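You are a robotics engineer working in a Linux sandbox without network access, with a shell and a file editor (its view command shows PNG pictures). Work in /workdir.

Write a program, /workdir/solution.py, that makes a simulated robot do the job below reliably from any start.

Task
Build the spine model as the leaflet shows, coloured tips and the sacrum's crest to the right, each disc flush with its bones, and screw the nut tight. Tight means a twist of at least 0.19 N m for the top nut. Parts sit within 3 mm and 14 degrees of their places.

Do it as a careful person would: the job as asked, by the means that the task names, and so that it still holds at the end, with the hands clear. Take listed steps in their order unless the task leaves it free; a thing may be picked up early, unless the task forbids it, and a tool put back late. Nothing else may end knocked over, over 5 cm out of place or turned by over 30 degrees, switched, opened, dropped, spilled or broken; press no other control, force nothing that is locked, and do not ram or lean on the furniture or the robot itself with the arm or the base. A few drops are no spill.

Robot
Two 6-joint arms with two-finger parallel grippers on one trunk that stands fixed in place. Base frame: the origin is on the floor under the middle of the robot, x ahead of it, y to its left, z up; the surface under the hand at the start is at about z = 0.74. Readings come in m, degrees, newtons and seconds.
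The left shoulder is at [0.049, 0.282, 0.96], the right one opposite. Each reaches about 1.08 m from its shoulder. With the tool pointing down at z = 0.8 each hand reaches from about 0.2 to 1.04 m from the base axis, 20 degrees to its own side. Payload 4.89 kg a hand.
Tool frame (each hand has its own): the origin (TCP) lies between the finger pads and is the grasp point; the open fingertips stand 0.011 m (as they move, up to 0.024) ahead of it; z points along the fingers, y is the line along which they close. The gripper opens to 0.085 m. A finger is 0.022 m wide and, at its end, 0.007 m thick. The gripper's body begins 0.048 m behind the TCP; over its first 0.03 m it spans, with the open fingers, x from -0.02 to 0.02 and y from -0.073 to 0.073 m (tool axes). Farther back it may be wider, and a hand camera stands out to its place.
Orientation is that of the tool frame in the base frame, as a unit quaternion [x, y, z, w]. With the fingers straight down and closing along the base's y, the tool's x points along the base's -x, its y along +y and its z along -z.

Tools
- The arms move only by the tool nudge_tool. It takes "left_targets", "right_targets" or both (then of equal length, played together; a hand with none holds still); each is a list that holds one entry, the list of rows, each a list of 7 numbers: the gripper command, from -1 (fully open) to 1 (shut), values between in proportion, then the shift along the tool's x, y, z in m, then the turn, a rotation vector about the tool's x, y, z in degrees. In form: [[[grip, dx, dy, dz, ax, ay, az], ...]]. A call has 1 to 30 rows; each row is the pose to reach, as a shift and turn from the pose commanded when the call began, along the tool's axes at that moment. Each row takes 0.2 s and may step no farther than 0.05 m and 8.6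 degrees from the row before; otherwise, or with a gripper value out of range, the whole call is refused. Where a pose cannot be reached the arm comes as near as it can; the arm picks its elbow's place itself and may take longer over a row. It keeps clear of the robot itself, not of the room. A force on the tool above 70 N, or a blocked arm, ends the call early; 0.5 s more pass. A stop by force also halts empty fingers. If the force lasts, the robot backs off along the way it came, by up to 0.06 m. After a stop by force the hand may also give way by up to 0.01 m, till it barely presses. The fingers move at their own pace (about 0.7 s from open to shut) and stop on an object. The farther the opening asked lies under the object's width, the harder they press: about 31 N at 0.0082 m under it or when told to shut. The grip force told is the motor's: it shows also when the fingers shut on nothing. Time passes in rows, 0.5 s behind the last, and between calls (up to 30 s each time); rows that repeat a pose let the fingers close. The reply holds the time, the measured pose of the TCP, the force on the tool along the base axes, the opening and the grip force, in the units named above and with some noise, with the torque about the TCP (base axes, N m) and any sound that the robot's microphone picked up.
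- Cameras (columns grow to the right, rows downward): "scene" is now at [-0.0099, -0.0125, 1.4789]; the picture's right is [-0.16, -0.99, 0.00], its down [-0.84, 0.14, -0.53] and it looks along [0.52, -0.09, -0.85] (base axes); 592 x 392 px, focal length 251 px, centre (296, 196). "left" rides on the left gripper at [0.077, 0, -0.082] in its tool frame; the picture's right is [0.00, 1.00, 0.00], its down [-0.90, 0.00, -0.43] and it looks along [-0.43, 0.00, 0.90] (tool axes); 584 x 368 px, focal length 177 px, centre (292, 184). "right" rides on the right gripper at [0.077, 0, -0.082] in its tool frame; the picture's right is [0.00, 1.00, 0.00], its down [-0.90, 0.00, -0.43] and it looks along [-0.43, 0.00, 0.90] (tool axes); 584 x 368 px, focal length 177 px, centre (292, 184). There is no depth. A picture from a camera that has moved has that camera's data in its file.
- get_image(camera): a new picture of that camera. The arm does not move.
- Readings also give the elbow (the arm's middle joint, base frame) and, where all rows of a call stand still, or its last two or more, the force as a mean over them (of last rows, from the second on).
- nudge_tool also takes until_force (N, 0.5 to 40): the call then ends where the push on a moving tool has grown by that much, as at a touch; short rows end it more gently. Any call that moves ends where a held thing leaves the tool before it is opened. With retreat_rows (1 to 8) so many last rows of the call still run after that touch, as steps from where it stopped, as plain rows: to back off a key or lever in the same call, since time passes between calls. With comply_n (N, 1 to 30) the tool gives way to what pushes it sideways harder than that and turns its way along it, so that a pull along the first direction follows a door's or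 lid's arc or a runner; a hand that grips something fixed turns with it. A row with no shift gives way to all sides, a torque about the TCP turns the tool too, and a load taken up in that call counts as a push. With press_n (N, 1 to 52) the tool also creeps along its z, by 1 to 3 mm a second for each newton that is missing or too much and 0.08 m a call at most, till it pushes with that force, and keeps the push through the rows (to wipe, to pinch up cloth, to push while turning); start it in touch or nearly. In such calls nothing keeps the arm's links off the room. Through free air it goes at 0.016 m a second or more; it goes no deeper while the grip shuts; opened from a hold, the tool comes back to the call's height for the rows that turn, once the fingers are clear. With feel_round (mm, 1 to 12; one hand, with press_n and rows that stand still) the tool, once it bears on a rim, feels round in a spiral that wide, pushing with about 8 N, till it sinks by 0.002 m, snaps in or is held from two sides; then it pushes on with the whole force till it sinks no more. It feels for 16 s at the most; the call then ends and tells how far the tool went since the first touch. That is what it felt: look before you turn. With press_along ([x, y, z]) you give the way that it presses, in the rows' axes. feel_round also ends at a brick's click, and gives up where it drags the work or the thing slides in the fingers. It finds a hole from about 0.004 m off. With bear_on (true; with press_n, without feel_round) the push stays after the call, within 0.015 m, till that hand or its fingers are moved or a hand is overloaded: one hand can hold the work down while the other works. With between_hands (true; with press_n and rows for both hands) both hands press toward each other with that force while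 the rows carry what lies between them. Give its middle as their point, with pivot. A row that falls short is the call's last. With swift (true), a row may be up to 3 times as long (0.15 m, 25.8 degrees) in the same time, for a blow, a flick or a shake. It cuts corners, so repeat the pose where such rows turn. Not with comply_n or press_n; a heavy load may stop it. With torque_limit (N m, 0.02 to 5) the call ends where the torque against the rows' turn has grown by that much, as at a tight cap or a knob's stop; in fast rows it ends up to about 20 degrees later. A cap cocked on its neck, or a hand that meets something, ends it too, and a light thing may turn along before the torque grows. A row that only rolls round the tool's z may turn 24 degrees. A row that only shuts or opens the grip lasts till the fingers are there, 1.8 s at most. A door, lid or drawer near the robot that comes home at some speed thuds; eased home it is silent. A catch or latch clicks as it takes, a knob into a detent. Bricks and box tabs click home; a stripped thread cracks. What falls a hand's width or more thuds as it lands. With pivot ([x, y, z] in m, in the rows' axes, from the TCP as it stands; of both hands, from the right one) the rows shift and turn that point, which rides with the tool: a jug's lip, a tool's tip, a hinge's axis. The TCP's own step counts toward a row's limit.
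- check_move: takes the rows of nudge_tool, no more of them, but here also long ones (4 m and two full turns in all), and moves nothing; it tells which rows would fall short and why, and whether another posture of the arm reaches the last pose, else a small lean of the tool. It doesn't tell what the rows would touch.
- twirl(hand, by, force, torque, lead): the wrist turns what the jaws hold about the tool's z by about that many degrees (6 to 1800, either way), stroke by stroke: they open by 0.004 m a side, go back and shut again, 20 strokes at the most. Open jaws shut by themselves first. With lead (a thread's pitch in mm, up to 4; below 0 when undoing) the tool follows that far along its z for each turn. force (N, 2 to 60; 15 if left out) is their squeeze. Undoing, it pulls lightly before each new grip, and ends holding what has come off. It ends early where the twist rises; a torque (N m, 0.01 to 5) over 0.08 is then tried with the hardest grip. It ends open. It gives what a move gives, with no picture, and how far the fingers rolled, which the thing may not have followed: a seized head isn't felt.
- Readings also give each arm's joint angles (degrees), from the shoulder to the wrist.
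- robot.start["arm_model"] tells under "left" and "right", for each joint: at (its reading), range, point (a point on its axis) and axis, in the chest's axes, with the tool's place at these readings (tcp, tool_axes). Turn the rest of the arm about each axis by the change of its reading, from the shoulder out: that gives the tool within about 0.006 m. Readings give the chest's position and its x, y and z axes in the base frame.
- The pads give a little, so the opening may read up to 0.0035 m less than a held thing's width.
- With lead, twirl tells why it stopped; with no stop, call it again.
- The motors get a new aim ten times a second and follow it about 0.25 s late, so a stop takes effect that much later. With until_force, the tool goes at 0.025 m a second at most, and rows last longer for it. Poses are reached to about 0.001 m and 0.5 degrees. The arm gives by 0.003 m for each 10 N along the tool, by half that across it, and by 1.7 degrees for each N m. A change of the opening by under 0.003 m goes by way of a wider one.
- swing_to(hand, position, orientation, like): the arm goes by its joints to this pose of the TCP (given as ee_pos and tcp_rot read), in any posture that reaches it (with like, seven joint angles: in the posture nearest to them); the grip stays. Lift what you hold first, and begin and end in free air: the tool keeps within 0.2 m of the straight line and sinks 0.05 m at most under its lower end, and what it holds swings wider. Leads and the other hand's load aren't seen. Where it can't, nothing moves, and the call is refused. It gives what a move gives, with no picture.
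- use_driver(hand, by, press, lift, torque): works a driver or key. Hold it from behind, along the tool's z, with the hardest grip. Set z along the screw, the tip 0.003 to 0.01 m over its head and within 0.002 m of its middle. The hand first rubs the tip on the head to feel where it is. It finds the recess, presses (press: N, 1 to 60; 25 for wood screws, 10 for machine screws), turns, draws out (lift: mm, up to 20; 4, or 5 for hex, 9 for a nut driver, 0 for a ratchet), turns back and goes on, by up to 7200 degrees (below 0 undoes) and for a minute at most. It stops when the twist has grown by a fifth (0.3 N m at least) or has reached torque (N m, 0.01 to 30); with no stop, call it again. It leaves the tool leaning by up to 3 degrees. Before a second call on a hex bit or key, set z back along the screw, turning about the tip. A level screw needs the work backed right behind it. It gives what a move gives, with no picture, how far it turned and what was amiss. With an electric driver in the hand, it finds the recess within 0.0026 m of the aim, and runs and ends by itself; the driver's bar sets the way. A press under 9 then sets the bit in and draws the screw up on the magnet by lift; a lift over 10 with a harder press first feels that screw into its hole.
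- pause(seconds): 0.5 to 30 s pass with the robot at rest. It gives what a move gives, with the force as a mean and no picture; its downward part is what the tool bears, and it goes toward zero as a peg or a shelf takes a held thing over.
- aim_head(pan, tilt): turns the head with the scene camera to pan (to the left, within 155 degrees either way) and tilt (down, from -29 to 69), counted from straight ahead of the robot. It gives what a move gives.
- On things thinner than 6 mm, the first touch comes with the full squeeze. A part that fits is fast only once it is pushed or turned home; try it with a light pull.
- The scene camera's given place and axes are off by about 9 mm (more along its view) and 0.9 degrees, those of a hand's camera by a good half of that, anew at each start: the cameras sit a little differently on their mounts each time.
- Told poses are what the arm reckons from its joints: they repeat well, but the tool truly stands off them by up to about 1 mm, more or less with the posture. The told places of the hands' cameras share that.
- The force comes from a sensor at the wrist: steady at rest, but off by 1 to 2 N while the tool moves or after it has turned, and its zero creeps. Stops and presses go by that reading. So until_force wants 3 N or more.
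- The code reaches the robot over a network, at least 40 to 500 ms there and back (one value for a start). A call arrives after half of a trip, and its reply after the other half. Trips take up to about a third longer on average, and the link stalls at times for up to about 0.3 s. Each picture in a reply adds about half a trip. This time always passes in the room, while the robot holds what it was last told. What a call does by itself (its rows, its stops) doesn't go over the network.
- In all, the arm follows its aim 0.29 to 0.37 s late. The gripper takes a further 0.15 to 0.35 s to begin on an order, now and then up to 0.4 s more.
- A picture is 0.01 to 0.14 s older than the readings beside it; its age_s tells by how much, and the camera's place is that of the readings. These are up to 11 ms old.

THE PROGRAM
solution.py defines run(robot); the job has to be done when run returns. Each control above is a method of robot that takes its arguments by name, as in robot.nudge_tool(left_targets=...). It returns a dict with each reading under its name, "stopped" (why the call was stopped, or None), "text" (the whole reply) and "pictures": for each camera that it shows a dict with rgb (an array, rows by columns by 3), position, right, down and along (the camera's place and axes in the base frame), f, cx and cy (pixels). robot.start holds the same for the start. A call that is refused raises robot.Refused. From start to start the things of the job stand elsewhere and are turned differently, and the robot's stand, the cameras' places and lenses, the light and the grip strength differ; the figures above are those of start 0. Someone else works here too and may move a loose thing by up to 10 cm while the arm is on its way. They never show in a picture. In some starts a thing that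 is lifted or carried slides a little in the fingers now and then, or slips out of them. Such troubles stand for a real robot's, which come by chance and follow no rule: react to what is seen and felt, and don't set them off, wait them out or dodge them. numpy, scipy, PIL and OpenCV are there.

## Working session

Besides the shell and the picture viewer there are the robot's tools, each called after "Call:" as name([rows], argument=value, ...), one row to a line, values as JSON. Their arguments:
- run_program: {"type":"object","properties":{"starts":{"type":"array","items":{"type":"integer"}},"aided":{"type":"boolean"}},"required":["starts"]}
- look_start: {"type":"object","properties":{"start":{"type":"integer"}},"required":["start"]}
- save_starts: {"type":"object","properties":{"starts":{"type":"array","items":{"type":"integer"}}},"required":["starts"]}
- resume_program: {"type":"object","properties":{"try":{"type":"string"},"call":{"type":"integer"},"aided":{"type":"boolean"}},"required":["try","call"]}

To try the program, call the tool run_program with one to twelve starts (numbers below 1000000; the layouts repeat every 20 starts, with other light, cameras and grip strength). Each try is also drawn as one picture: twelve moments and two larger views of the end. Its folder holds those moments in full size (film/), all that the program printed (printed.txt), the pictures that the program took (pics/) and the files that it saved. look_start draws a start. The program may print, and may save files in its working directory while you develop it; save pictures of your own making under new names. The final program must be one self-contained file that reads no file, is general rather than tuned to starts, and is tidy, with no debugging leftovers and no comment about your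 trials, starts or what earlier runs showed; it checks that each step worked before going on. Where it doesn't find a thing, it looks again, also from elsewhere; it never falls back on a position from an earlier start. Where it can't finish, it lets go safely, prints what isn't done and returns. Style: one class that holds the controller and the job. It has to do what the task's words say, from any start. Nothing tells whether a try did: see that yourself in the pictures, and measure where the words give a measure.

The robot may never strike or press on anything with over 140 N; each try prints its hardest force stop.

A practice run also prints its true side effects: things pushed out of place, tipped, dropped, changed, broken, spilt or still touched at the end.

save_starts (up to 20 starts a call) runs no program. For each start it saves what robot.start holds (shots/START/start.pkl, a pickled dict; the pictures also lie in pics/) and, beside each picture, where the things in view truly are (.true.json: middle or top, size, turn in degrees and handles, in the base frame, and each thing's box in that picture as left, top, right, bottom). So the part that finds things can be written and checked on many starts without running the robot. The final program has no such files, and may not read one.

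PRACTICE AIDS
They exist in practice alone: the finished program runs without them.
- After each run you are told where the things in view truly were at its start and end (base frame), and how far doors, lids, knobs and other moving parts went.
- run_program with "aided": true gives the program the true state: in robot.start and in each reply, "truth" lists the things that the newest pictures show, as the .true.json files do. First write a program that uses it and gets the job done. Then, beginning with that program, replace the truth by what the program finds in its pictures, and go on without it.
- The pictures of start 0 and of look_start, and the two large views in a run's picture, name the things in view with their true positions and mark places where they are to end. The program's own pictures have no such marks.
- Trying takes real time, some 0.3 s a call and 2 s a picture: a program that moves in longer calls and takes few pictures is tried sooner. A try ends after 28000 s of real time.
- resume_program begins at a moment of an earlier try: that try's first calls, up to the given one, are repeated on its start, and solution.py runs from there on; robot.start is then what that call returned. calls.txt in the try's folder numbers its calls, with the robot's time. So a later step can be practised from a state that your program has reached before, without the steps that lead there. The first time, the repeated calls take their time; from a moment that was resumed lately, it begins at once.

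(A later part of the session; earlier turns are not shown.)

Call:
run_program(starts=[500,501,503,505,507,510,511,514,516,518])

```text
start 500: the program ran to its end; ended at 1150 s after 610 calls; force stops 0; side effects: none; picture: runs/034_start500/film.png
truly, at the start (base frame, m): model sacrum middle [0.587, -0.004, 0.779], turned -90.0 degrees; spinal disc middle [0.371, -0.045, 0.754], turned -163.0 degrees; red-tipped vertebra middle [0.351, -0.328, 0.764], turned -170.0 degrees; spinal disc middle [0.558, -0.206, 0.754], turned -123.0 degrees; orange-tipped vertebra middle [0.491, 0.149, 0.764], turned 104.0 degrees; spinal disc middle [0.434, -0.197, 0.754], turned 50.0 degrees; yellow-tipped vertebra middle [0.6, -0.308, 0.764], turned -90.0 degrees; spinal disc middle [0.457, 0.058, 0.754], turned -94.0 degrees; green-tipped vertebra middle [0.339, 0.141, 0.764], turned 75.0 degrees; spinal disc middle [0.621, 0.216, 0.754], turned 139.0 degrees; blue-tipped vertebra middle [0.49, -0.314, 0.764], turned -90.0 degrees; top nut middle [0.583, -0.116, 0.756], turned -169.0 degrees; idler gear middle [0.595, -0.46, 0.75], turned -90.0 degrees; drive gear middle [0.6, -0.55, 0.761], turned -90.0 degrees; kneading disc middle [0.488, -0.475, 0.751], turned -90.0 degrees; machine leaflet middle [0.769, -0.66, 0.873], turned -90.0 degrees
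truly, at the end (base frame, m): model sacrum middle [0.465, -0.071, 0.797], turned -90.0 degrees; spinal disc middle [0.465, -0.063, 0.975], turned 91.0 degrees; red-tipped vertebra middle [0.464, -0.085, 0.852], turned -91.0 degrees; orange-tipped vertebra middle [0.464, -0.082, 0.888], turned -91.0 degrees; spinal disc middle [0.465, -0.063, 0.832], turned 90.0 degrees; yellow-tipped vertebra middle [0.465, -0.081, 0.924], turned -91.0 degrees; green-tipped vertebra middle [0.465, -0.083, 0.96], turned -91.0 degrees; spinal disc middle [0.465, -0.063, 0.939], turned 89.0 degrees; blue-tipped vertebra middle [0.464, -0.087, 0.996], turned -92.0 degrees; top nut middle [0.465, -0.063, 1.014], turned -165.0 degrees; machine housing middle [0.461, -0.66, 0.765], turned -90.0 degrees; massage knob middle [0.341, -0.69, 0.753], turned 90.0 degrees; massage knob middle [0.341, -0.63, 0.753], turned 90.0 degrees; drive gear middle [0.6, -0.73, 0.761], turned -90.0 degrees; gear motor middle [0.59, -0.64, 0.76], turned -90.0 degrees; massage knob middle [0.341, -0.57, 0.753], turned 90.0 degrees
The spine model is built and its nut is tight.

start 501: the program ran to its end; ended at 1114 s after 632 calls; force stops 0; side effects: none; picture: runs/034_start501/film.png
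truly, at the start (base frame, m): model sacrum middle [0.755, 0.11, 0.779], turned 135.0 degrees; spinal disc middle [0.495, 0.085, 0.754], turned 1.0 degrees; red-tipped vertebra middle [0.526, -0.35, 0.764], turned 1.0 degrees; spinal disc middle [0.665, -0.21, 0.754], turned -100.0 degrees; orange-tipped vertebra middle [0.764, -0.057, 0.764], turned 2.0 degrees; spinal disc middle [0.597, -0.214, 0.754], turned -179.0 degrees; yellow-tipped vertebra middle [0.75, -0.308, 0.764], turned -90.0 degrees; spinal disc middle [0.621, 0.062, 0.754], turned -74.0 degrees; green-tipped vertebra middle [0.633, 0.203, 0.764], turned 150.0 degrees; spinal disc middle [0.82, 0.218, 0.75], turned -142.0 degrees; blue-tipped vertebra middle [0.638, -0.363, 0.764], turned -167.0 degrees; top nut middle [0.743, -0.191, 0.756], turned -154.0 degrees; idler gear middle [0.745, -0.46, 0.75], turned -90.0 degrees; kneading disc middle [0.638, -0.475, 0.751], turned -90.0 degrees; spine leaflet middle [0.946, -0.153, 0.873], turned -88.0 degrees; drive gear middle [0.75, -0.55, 0.761], turned -90.0 degrees
truly, at the end (base frame, m): model sacrum middle [0.615, -0.072, 0.797], turned -90.0 degrees; spinal disc middle [0.615, -0.063, 0.939], turned 89.0 degrees; red-tipped vertebra middle [0.615, -0.085, 0.852], turned -90.0 degrees; spinal disc middle [0.615, -0.063, 0.867], turned 90.0 degrees; orange-tipped vertebra middle [0.615, -0.082, 0.888], turned -90.0 degrees; spinal disc middle [0.615, -0.063, 0.903], turned 90.0 degrees; yellow-tipped vertebra middle [0.615, -0.081, 0.924], turned -90.0 degrees; spinal disc middle [0.615, -0.063, 0.832], turned -90.0 degrees; green-tipped vertebra middle [0.615, -0.083, 0.96], turned -90.0 degrees; spinal disc middle [0.615, -0.063, 0.975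], turned 91.0 degrees; blue-tipped vertebra middle [0.615, -0.086, 0.996], turned -91.0 degrees; top nut middle [0.615, -0.063, 1.014], turned 155.0 degrees; massage knob middle [0.491, -0.69, 0.753], turned 90.0 degrees; massage knob middle [0.491, -0.63, 0.753], turned 90.0 degrees; massage knob middle [0.491, -0.57, 0.753], turned 90.0 degrees; machine housing middle [0.611, -0.66, 0.765], turned -90.0 degrees
The spine model is built and its nut is tight.

start 503: the program ran to its end; ended at 1343 s after 627 calls; force stops 0; side effects: none; picture: runs/034_start503/film.png
truly, at the start (base frame, m): model sacrum middle [0.604, 0.082, 0.779], turned -136.0 degrees; spinal disc middle [0.386, 0.125, 0.754], turned -107.0 degrees; red-tipped vertebra middle [0.342, -0.308, 0.764], turned 65.0 degrees; spinal disc middle [0.515, -0.16, 0.754], turned -100.0 degrees; orange-tipped vertebra middle [0.477, 0.251, 0.764], turned -85.0 degrees; spinal disc middle [0.412, -0.139, 0.754], turned 81.0 degrees; yellow-tipped vertebra middle [0.608, -0.266, 0.764], turned -24.0 degrees; spinal disc middle [0.465, 0.1, 0.754], turned -60.0 degrees; green-tipped vertebra middle [0.343, 0.245, 0.764], turned 25.0 degrees; spinal disc middle [0.663, 0.256, 0.751], turned -45.0 degrees; blue-tipped vertebra middle [0.49, -0.264, 0.764], turned -90.0 degrees; top nut middle [0.63, -0.106, 0.756], turned -163.0 degrees; rod stand middle [0.465, -0.025, 0.884], turned -90.0 degrees; spine kit board middle [0.485, -0.025, 0.75], turned -90.0 degrees; kneading disc middle [0.488, -0.425, 0.751], turned -90.0 degrees; idler gear middle [0.595, -0.41, 0.75], turned -90.0 degrees
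truly, at the end (base frame, m): model sacrum middle [0.465, -0.021, 0.797], turned -90.0 degrees; red-tipped vertebra middle [0.465, -0.035, 0.852], turned -91.0 degrees; orange-tipped vertebra middle [0.465, -0.032, 0.888], turned -91.0 degrees; spinal disc middle [0.465, -0.013, 0.975], turned -89.0 degrees; yellow-tipped vertebra middle [0.465, -0.031, 0.924], turned -91.0 degrees; green-tipped vertebra middle [0.465, -0.033, 0.96], turned -91.0 degrees; spinal disc middle [0.465, -0.013, 0.939], turned -91.0 degrees; blue-tipped vertebra middle [0.464, -0.037, 0.996], turned -92.0 degrees; top nut middle [0.465, -0.013, 1.014], turned -19.0 degrees; machine housing middle [0.461, -0.61, 0.765], turned -90.0 degrees; massage knob middle [0.341, -0.64, 0.753], turned 90.0 degrees; drive gear middle [0.6, -0.68, 0.761], turned -90.0 degrees; massage knob middle [0.341, -0.58, 0.753], turned 90.0 degrees; gear motor middle [0.59, -0.59, 0.76], turned -90.0 degrees
The spine model is built and its nut is tight.

start 505: the program ran to its end; ended at 1149 s after 615 calls; force stops 0; side effects: none; picture: runs/034_start505/film.png
truly, at the start (base frame, m): model sacrum middle [0.612, 0.048, 0.779], turned -88.0 degrees; spinal disc middle [0.309, -0.031, 0.752], turned 56.0 degrees; red-tipped vertebra middle [0.33, -0.143, 0.764], turned -180.0 degrees; spinal disc middle [0.515, -0.21, 0.754], turned -100.0 degrees; orange-tipped vertebra middle [0.496, 0.162, 0.764], turned 174.0 degrees; spinal disc middle [0.438, -0.202, 0.754], turned 49.0 degrees; yellow-tipped vertebra middle [0.615, -0.204, 0.764], turned 100.0 degrees; spinal disc middle [0.465, 0.05, 0.754], turned -60.0 degrees; green-tipped vertebra middle [0.37, 0.16, 0.764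], turned -90.0 degrees; spinal disc middle [0.632, 0.111, 0.754], turned 84.0 degrees; blue-tipped vertebra middle [0.573, -0.337, 0.764], turned 44.0 degrees; top nut middle [0.653, -0.119, 0.756], turned 145.0 degrees; idler gear middle [0.595, -0.46, 0.75], turned -90.0 degrees; kneading disc middle [0.488, -0.475, 0.751], turned -90.0 degrees; drive gear middle [0.6, -0.55, 0.761], turned -90.0 degrees; spine leaflet middle [0.823, -0.117, 0.873], turned -85.0 degrees
truly, at the end (base frame, m): model sacrum middle [0.465, -0.071, 0.797], turned -90.0 degrees; spinal disc middle [0.465, -0.063, 0.939], turned 91.0 degrees; red-tipped vertebra middle [0.466, -0.085, 0.852], turned -88.0 degrees; orange-tipped vertebra middle [0.465, -0.081, 0.888], turned -90.0 degrees; spinal disc middle [0.465, -0.063, 0.904], turned 93.0 degrees; yellow-tipped vertebra middle [0.465, -0.081, 0.924], turned -90.0 degrees; spinal disc middle [0.465, -0.063, 0.832], turned 91.0 degrees; green-tipped vertebra middle [0.465, -0.083, 0.96], turned -90.0 degrees; spinal disc middle [0.465, -0.063, 0.975], turned -90.0 degrees; blue-tipped vertebra middle [0.465, -0.086, 0.996], turned -90.0 degrees; top nut middle [0.465, -0.063, 1.014], turned -177.0 degrees; machine housing middle [0.461, -0.66, 0.765], turned -90.0 degrees; massage knob middle [0.341, -0.69, 0.753], turned 90.0 degrees; massage knob middle [0.341, -0.63, 0.753], turned 90.0 degrees; drive gear middle [0.6, -0.73, 0.761], turned -90.0 degrees; gear motor middle [0.59, -0.64, 0.76], turned -90.0 degrees
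The spine model is built and its nut is tight.

start 507: the program ran to its end; ended at 1524 s after 879 calls; force stops 0; side effects: none; picture: runs/034_start507/film.png
truly, at the start (base frame, m): model sacrum middle [0.635, 0.107, 0.779], turned -90.0 degrees; spinal disc middle [0.39, 0.114, 0.754], turned -78.0 degrees; red-tipped vertebra middle [0.415, -0.281, 0.764], turned 38.0 degrees; spinal disc middle [0.549, -0.145, 0.754], turned 178.0 degrees; orange-tipped vertebra middle [0.552, 0.19, 0.764], turned 86.0 degrees; spinal disc middle [0.465, -0.16, 0.754], turned -80.0 degrees; yellow-tipped vertebra middle [0.671, -0.301, 0.764], turned -79.0 degrees; spinal disc middle [0.5, 0.098, 0.754], turned 123.0 degrees; green-tipped vertebra middle [0.406, 0.229, 0.764], turned 87.0 degrees; spinal disc middle [0.635, 0.292, 0.75], turned -71.0 degrees; blue-tipped vertebra middle [0.54, -0.264, 0.764], turned -90.0 degrees; top nut middle [0.623, -0.098, 0.756], turned 112.0 degrees; idler gear middle [0.645, -0.41, 0.75], turned -90.0 degrees; kneading disc middle [0.538, -0.425, 0.751], turned -90.0 degrees; drive gear middle [0.65, -0.5, 0.761], turned -90.0 degrees; gear motor middle [0.64, -0.59, 0.76], turned -90.0 degrees
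truly, at the end (base frame, m): model sacrum middle [0.514, -0.021, 0.797], turned -90.0 degrees; spinal disc middle [0.514, -0.013, 0.832], turned -95.0 degrees; red-tipped vertebra middle [0.514, -0.034, 0.852], turned -91.0 degrees; spinal disc middle [0.515, -0.013, 0.868], turned 89.0 degrees; orange-tipped vertebra middle [0.514, -0.032, 0.888], turned -91.0 degrees; spinal disc middle [0.515, -0.013, 0.939], turned -92.0 degrees; yellow-tipped vertebra middle [0.514, -0.031, 0.924], turned -92.0 degrees; spinal disc middle [0.514, -0.013, 0.904], turned -91.0 degrees; green-tipped vertebra middle [0.514, -0.033, 0.96], turned -91.0 degrees; spinal disc middle [0.514, -0.013, 0.975], turned -91.0 degrees; blue-tipped vertebra middle [0.514, -0.037, 0.996], turned -91.0 degrees; top nut middle [0.514, -0.013, 1.014], turned 33.0 degrees; massage knob middle [0.391, -0.64, 0.753], turned 90.0 degrees; machine housing middle [0.511, -0.61, 0.765], turned -90.0 degrees; massage knob middle [0.391, -0.58, 0.753], turned 90.0 degrees; massage knob middle [0.391, -0.52, 0.753], turned 90.0 degrees
Trying again: the teal disc has left the fingers.
Trying again: the fingers have not shut to the top nut's width.
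Trying again: the top nut has left the fingers.
The spine model is built and its nut is tight.

start 510: the program ran to its end; ended at 1160 s after 616 calls; force stops 0; side effects: none; picture: runs/034_start510/film.png
truly, at the start (base frame, m): model sacrum middle [0.547, -0.037, 0.779], turned 66.0 degrees; spinal disc middle [0.277, -0.022, 0.754], turned -56.0 degrees; red-tipped vertebra middle [0.329, -0.389, 0.764], turned -20.0 degrees; spinal disc middle [0.45, -0.282, 0.754], turned 170.0 degrees; orange-tipped vertebra middle [0.435, 0.111, 0.764], turned -90.0 degrees; spinal disc middle [0.365, -0.26, 0.754], turned -80.0 degrees; yellow-tipped vertebra middle [0.55, -0.358, 0.764], turned -90.0 degrees; spinal disc middle [0.383, 0.014, 0.754], turned 133.0 degrees; green-tipped vertebra middle [0.282, 0.091, 0.764], turned -124.0 degrees; spinal disc middle [0.534, 0.177, 0.753], turned 136.0 degrees; blue-tipped vertebra middle [0.44, -0.364, 0.764], turned -90.0 degrees; top nut middle [0.56, -0.237, 0.756], turned 147.0 degrees; idler gear middle [0.545, -0.51, 0.75], turned -90.0 degrees; spine leaflet middle [0.732, -0.194, 0.873], turned -92.0 degrees; kneading disc middle [0.438, -0.525, 0.751], turned -90.0 degrees; drive gear middle [0.55, -0.6, 0.761], turned -90.0 degrees
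truly, at the end (base frame, m): model sacrum middle [0.415, -0.121, 0.797], turned -91.0 degrees; spinal disc middle [0.415, -0.113, 0.939], turned 89.0 degrees; red-tipped vertebra middle [0.415, -0.135, 0.852], turned -91.0 degrees; spinal disc middle [0.415, -0.113, 0.868], turned -91.0 degrees; orange-tipped vertebra middle [0.415, -0.132, 0.888], turned -91.0 degrees; spinal disc middle [0.415, -0.113, 0.832], turned -91.0 degrees; yellow-tipped vertebra middle [0.415, -0.131, 0.924], turned -91.0 degrees; spinal disc middle [0.415, -0.113, 0.904], turned 91.0 degrees; green-tipped vertebra middle [0.415, -0.133, 0.96], turned -91.0 degrees; spinal disc middle [0.415, -0.113, 0.975], turned 88.0 degrees; blue-tipped vertebra middle [0.415, -0.137, 0.996], turned -91.0 degrees; top nut middle [0.415, -0.113, 1.014], turned -133.0 degrees; machine housing middle [0.411, -0.71, 0.765], turned -90.0 degrees; gear motor middle [0.54, -0.69, 0.76], turned -90.0 degrees; drive gear middle [0.55, -0.78, 0.761], turned -90.0 degrees; machine leaflet middle [0.719, -0.71, 0.873], turned -90.0 degrees
The spine model is built and its nut is tight.

start 511: the program ran to its end; ended at 1178 s after 622 calls; force stops 0; side effects: none; picture: runs/034_start511/film.png
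truly, at the start (base frame, m): model sacrum middle [0.603, 0.133, 0.779], turned 39.0 degrees; spinal disc middle [0.37, 0.15, 0.754], turned -120.0 degrees; red-tipped vertebra middle [0.375, -0.212, 0.764], turned -90.0 degrees; spinal disc middle [0.515, -0.11, 0.754], turned -100.0 degrees; orange-tipped vertebra middle [0.404, 0.281, 0.764], turned -117.0 degrees; spinal disc middle [0.393, -0.129, 0.754], turned 59.0 degrees; yellow-tipped vertebra middle [0.605, -0.258, 0.764], turned -144.0 degrees; spinal disc middle [0.48, 0.137, 0.754], turned -98.0 degrees; green-tipped vertebra middle [0.316, 0.045, 0.766], turned -59.0 degrees; spinal disc middle [0.547, 0.254, 0.754], turned 96.0 degrees; blue-tipped vertebra middle [0.482, -0.202, 0.764], turned 165.0 degrees; top nut middle [0.596, -0.081, 0.756], turned 125.0 degrees; rod stand middle [0.465, 0.025, 0.884], turned -90.0 degrees; spine kit board middle [0.485, 0.025, 0.75], turned -90.0 degrees; spine leaflet middle [0.829, -0.008, 0.873], turned -96.0 degrees; idler gear middle [0.595, -0.36, 0.75], turned -90.0 degrees
truly, at the end (base frame, m): model sacrum middle [0.465, 0.028, 0.797], turned -90.0 degrees; spinal disc middle [0.465, 0.037, 0.939], turned -90.0 degrees; red-tipped vertebra middle [0.465, 0.015, 0.852], turned -90.0 degrees; orange-tipped vertebra middle [0.465, 0.018, 0.888], turned -90.0 degrees; yellow-tipped vertebra middle [0.465, 0.019, 0.924], turned -90.0 degrees; spinal disc middle [0.465, 0.037, 0.975], turned 89.0 degrees; green-tipped vertebra middle [0.465, 0.017, 0.96], turned -90.0 degrees; blue-tipped vertebra middle [0.465, 0.013, 0.996], turned -90.0 degrees; top nut middle [0.465, 0.037, 1.014], turned -20.0 degrees; machine housing middle [0.461, -0.56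, 0.765], turned -90.0 degrees; massage knob middle [0.341, -0.59, 0.753], turned 90.0 degrees; drive gear middle [0.6, -0.63, 0.761], turned -90.0 degrees
The spine model is built and its nut is tight.

start 514: the program ran to its end; ended at 1172 s after 656 calls; force stops 0; side effects: none; picture: runs/034_start514/film.png
truly, at the start (base frame, m): model sacrum middle [0.685, 0.107, 0.779], turned -90.0 degrees; spinal disc middle [0.412, 0.119, 0.753], turned 8.0 degrees; red-tipped vertebra middle [0.439, -0.297, 0.764], turned 66.0 degrees; spinal disc middle [0.615, -0.16, 0.754], turned -100.0 degrees; orange-tipped vertebra middle [0.563, 0.238, 0.764], turned -90.0 degrees; spinal disc middle [0.545, -0.213, 0.754], turned 8.0 degrees; yellow-tipped vertebra middle [0.69, -0.28, 0.764], turned 86.0 degrees; spinal disc middle [0.564, 0.127, 0.754], turned -120.0 degrees; green-tipped vertebra middle [0.436, 0.207, 0.764], turned 9.0 degrees; spinal disc middle [0.708, 0.278, 0.753], turned 123.0 degrees; blue-tipped vertebra middle [0.687, -0.036, 0.764], turned -107.0 degrees; top nut middle [0.68, -0.124, 0.756], turned 86.0 degrees; kneading disc middle [0.588, -0.425, 0.751], turned -90.0 degrees; kneading disc middle [0.47, -0.425, 0.751], turned -90.0 degrees; idler gear middle [0.695, -0.41, 0.75], turned -90.0 degrees; rod stand middle [0.565, -0.025, 0.884], turned -90.0 degrees
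truly, at the end (base frame, m): model sacrum middle [0.564, -0.022, 0.797], turned -90.0 degrees; spinal disc middle [0.565, -0.013, 0.975], turned -90.0 degrees; red-tipped vertebra middle [0.564, -0.035, 0.852], turned -90.0 degrees; orange-tipped vertebra middle [0.565, -0.032, 0.888], turned -91.0 degrees; yellow-tipped vertebra middle [0.564, -0.031, 0.924], turned -90.0 degrees; spinal disc middle [0.564, -0.013, 0.832], turned 90.0 degrees; green-tipped vertebra middle [0.565, -0.033, 0.96], turned -91.0 degrees; spinal disc middle [0.565, -0.013, 0.939], turned 90.0 degrees; blue-tipped vertebra middle [0.564, -0.037, 0.996], turned -91.0 degrees; top nut middle [0.565, -0.013, 1.014], turned -129.0 degrees; massage knob middle [0.441, -0.64, 0.753], turned 90.0 degrees; massage knob middle [0.441, -0.58, 0.753], turned 90.0 degrees; machine housing middle [0.561, -0.61, 0.765], turned -90.0 degrees; massage knob middle [0.441, -0.52, 0.753], turned 90.0 degrees
The spine model is built and its nut is tight.

start 516: the program ran to its end; ended at 1239 s after 672 calls; force stops 0; side effects: none; picture: runs/034_start516/film.png
truly, at the start (base frame, m): model sacrum middle [0.668, 0.102, 0.779], turned -13.0 degrees; spinal disc middle [0.458, 0.069, 0.754], turned -174.0 degrees; red-tipped vertebra middle [0.431, -0.054, 0.764], turned -9.0 degrees; spinal disc middle [0.624, -0.163, 0.754], turned 76.0 degrees; orange-tipped vertebra middle [0.608, 0.231, 0.764], turned 179.0 degrees; spinal disc middle [0.505, -0.232, 0.754], turned 90.0 degrees; yellow-tipped vertebra middle [0.713, -0.235, 0.764], turned -176.0 degrees; spinal disc middle [0.575, 0.116, 0.754], turned -51.0 degrees; green-tipped vertebra middle [0.492, 0.225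, 0.764], turned 79.0 degrees; spinal disc middle [0.745, 0.151, 0.754], turned 73.0 degrees; blue-tipped vertebra middle [0.59, -0.264, 0.764], turned -90.0 degrees; top nut middle [0.73, -0.087, 0.756], turned -13.0 degrees; rod stand middle [0.565, -0.025, 0.884], turned -90.0 degrees; spine kit board middle [0.585, -0.025, 0.75], turned -90.0 degrees; kneading disc middle [0.588, -0.425, 0.751], turned -90.0 degrees; kneading disc middle [0.47, -0.425, 0.751], turned -90.0 degrees
truly, at the end (base frame, m): model sacrum middle [0.565, -0.021, 0.797], turned -90.0 degrees; spinal disc middle [0.565, -0.013, 0.832], turned -89.0 degrees; red-tipped vertebra middle [0.565, -0.035, 0.852], turned -90.0 degrees; orange-tipped vertebra middle [0.565, -0.032, 0.888], turned -90.0 degrees; spinal disc middle [0.565, -0.013, 0.939], turned -90.0 degrees; yellow-tipped vertebra middle [0.565, -0.031, 0.924], turned -90.0 degrees; spinal disc middle [0.565, -0.013, 0.904], turned 90.0 degrees; green-tipped vertebra middle [0.565, -0.033, 0.96], turned -90.0 degrees; spinal disc middle [0.565, -0.013, 0.975], turned -91.0 degrees; blue-tipped vertebra middle [0.565, -0.037, 0.996], turned -91.0 degrees; top nut middle [0.565, -0.013, 1.014], turned -18.0 degrees; massage knob middle [0.441, -0.64, 0.753], turned 90.0 degrees; massage knob middle [0.441, -0.58, 0.753], turned 90.0 degrees; machine housing middle [0.561, -0.61, 0.765], turned -90.0 degrees; massage knob middle [0.441, -0.52, 0.753], turned 90.0 degrees
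Trying again: the yellow vertebra has shifted in the fingers.
The spine model is built and its nut is tight.

start 518: the program ran to its end; ended at 1380 s after 658 calls; force stops 0; side effects: none; picture: runs/034_start518/film.png
truly, at the start (base frame, m): model sacrum middle [0.71, -0.004, 0.779], turned 107.0 degrees; spinal disc middle [0.43, 0.087, 0.754], turned -129.0 degrees; red-tipped vertebra middle [0.431, -0.064, 0.764], turned -11.0 degrees; spinal disc middle [0.646, -0.193, 0.754], turned -125.0 degrees; orange-tipped vertebra middle [0.59, 0.188, 0.764], turned -35.0 degrees; spinal disc middle [0.491, -0.21, 0.754], turned -155.0 degrees; yellow-tipped vertebra middle [0.766, -0.364, 0.764], turned -28.0 degrees; spinal disc middle [0.556, 0.069, 0.754], turned 164.0 degrees; green-tipped vertebra middle [0.447, 0.188, 0.764], turned -156.0 degrees; spinal disc middle [0.742, 0.199, 0.754], turned 89.0 degrees; blue-tipped vertebra middle [0.56, -0.35, 0.764], turned -55.0 degrees; top nut middle [0.711, -0.136, 0.756], turned 23.0 degrees; kneading disc middle [0.588, -0.475, 0.751], turned -90.0 degrees; idler gear middle [0.695, -0.46, 0.75], turned -90.0 degrees; drive gear middle [0.7, -0.55, 0.761], turned -90.0 degrees; kneading disc middle [0.47, -0.475, 0.751], turned -90.0 degrees
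truly, at the end (base frame, m): model sacrum middle [0.564, -0.072, 0.797], turned -90.0 degrees; spinal disc middle [0.565, -0.063, 0.903], turned -90.0 degrees; red-tipped vertebra middle [0.565, -0.085, 0.852], turned -89.0 degrees; spinal disc middle [0.565, -0.063, 0.867], turned -90.0 degrees; orange-tipped vertebra middle [0.565, -0.082, 0.888], turned -90.0 degrees; spinal disc middle [0.564, -0.063, 0.832], turned 90.0 degrees; yellow-tipped vertebra middle [0.565, -0.081, 0.924], turned -91.0 degrees; spinal disc middle [0.565, -0.063, 0.939], turned -92.0 degrees; green-tipped vertebra middle [0.565, -0.083, 0.96], turned -91.0 degrees; spinal disc middle [0.565, -0.063, 0.975], turned 92.0 degrees; blue-tipped vertebra middle [0.564, -0.087, 0.996], turned -91.0 degrees; top nut middle [0.565, -0.063, 1.014], turned -153.0 degrees; massage knob middle [0.441, -0.69, 0.753], turned 90.0 degrees; massage knob middle [0.441, -0.63, 0.753], turned 90.0 degrees; machine housing middle [0.561, -0.66, 0.765], turned -90.0 degrees; massage knob middle [0.441, -0.57, 0.753], turned 90.0 degrees
The spine model is built and its nut is tight.
```

```bash
cd /workdir && cmp solution.py runs/034_start507/solution.py && cmp solution.py dev/final_034.py && echo same && for d in runs/034_*; do echo $d $(grep -c twirl $d/calls.txt); done && python - <<'E'
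import cv2,glob,numpy as np
ims=[]
for d in sorted(glob.glob('runs/034_*')):
    f=sorted(glob.glob(d+'/pics/*.png'),key=lambda f:int(f.split('/')[-1].split('_')[0]))[-1]
    im=cv2.resize(cv2.imread(f)[50:240,212:372],None,fx=2,fy=2,interpolation=cv2.INTER_CUBIC); cv2.putText(im,d[-3:],(5,20),0,.6,(0,255,255),2); ims.append(im)
cv2.imwrite('pics/end034.png',np.vstack([np.hstack(ims[:5]),np.hstack(ims[5:])]))
E
```

```text
same
runs/034_start500 5
runs/034_start501 3
runs/034_start503 6
runs/034_start505 4
runs/034_start507 3
runs/034_start510 5
runs/034_start511 3
runs/034_start514 3
runs/034_start516 4
runs/034_start518 4
```

View /workdir/pics/end034.png

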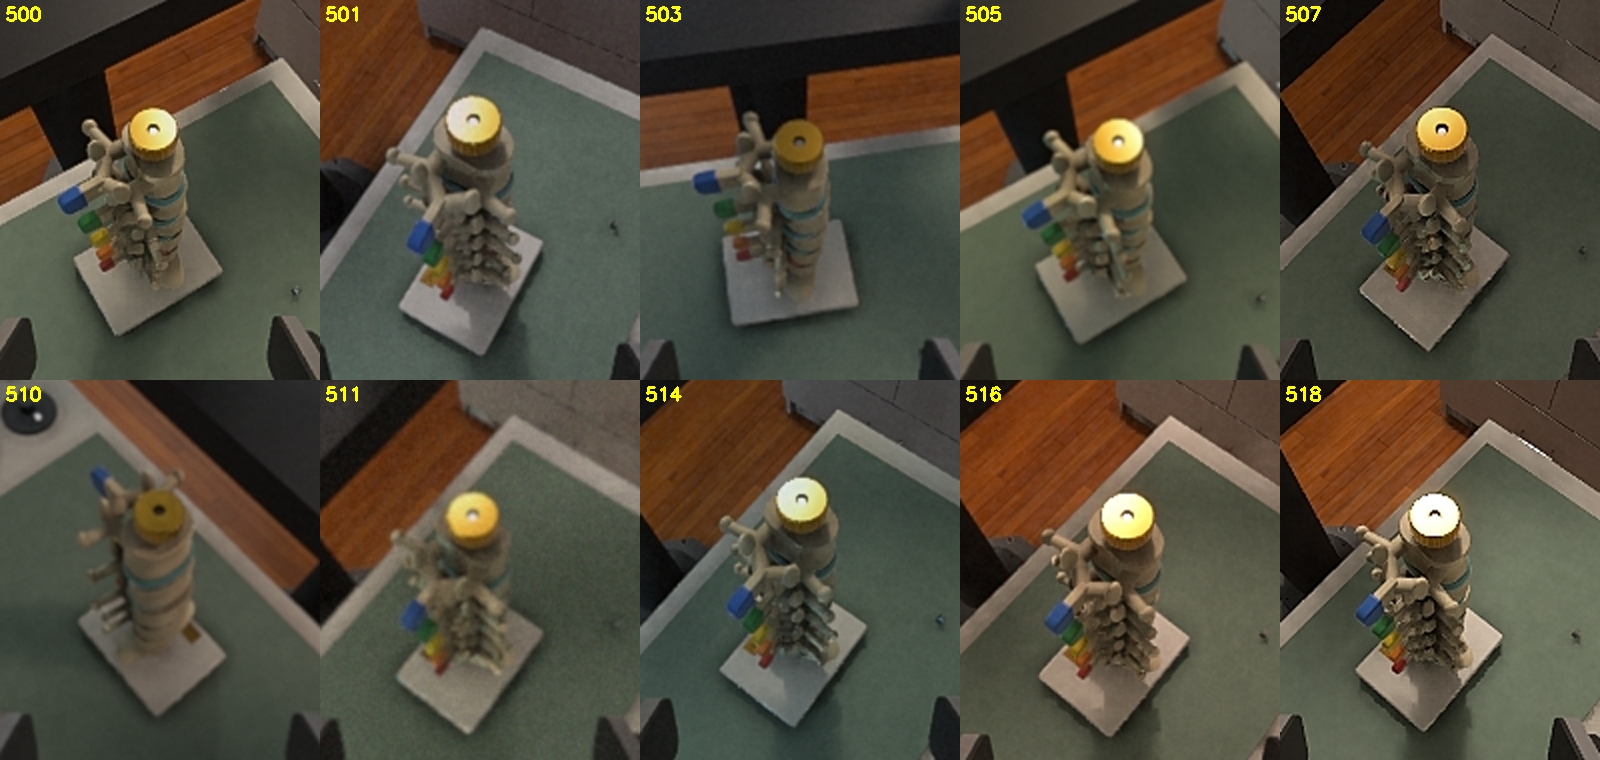

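View /workdir/runs/034_start507/film.png

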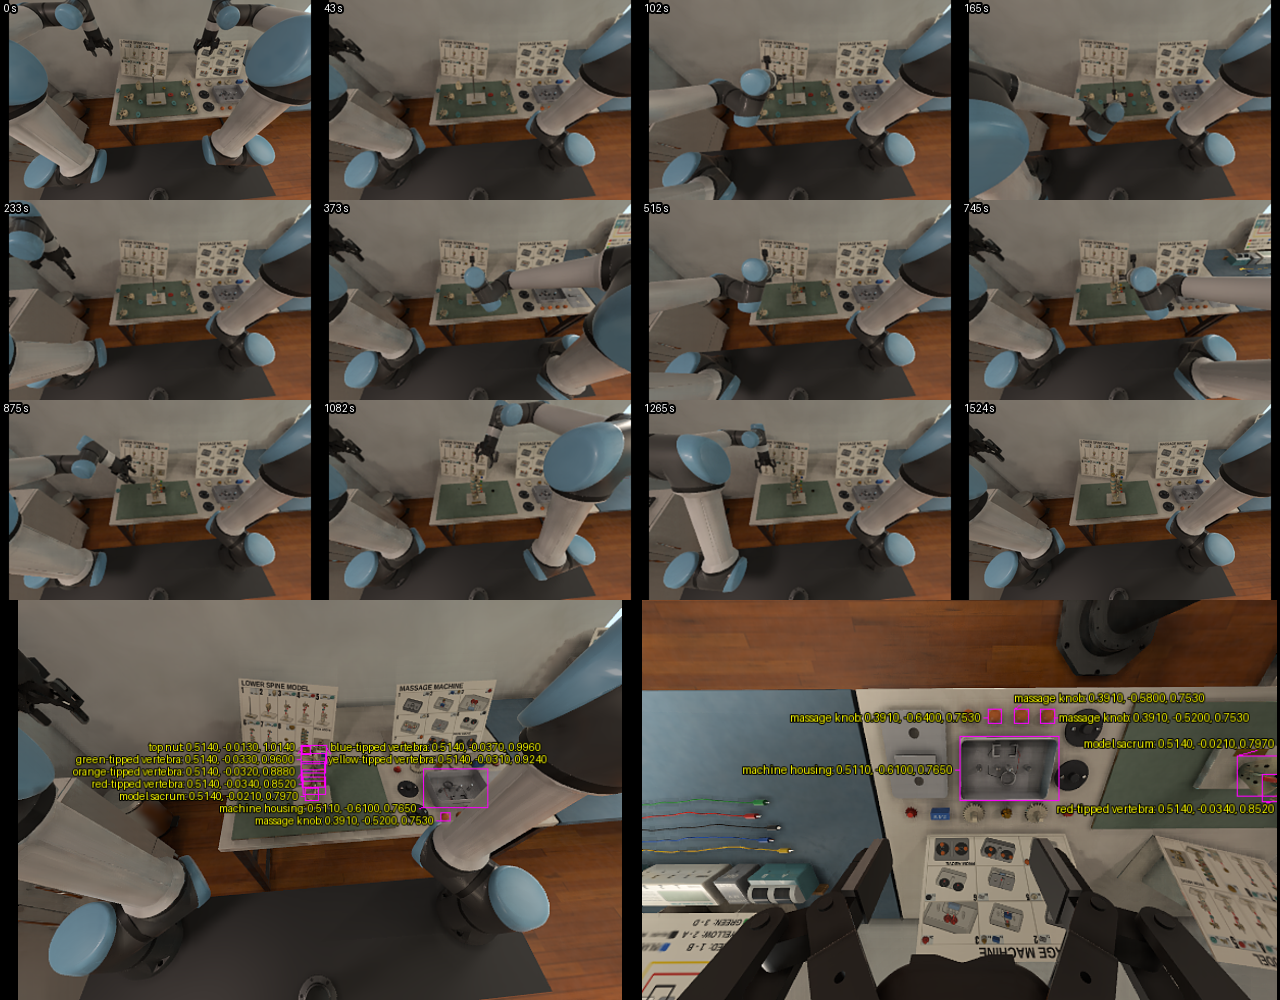

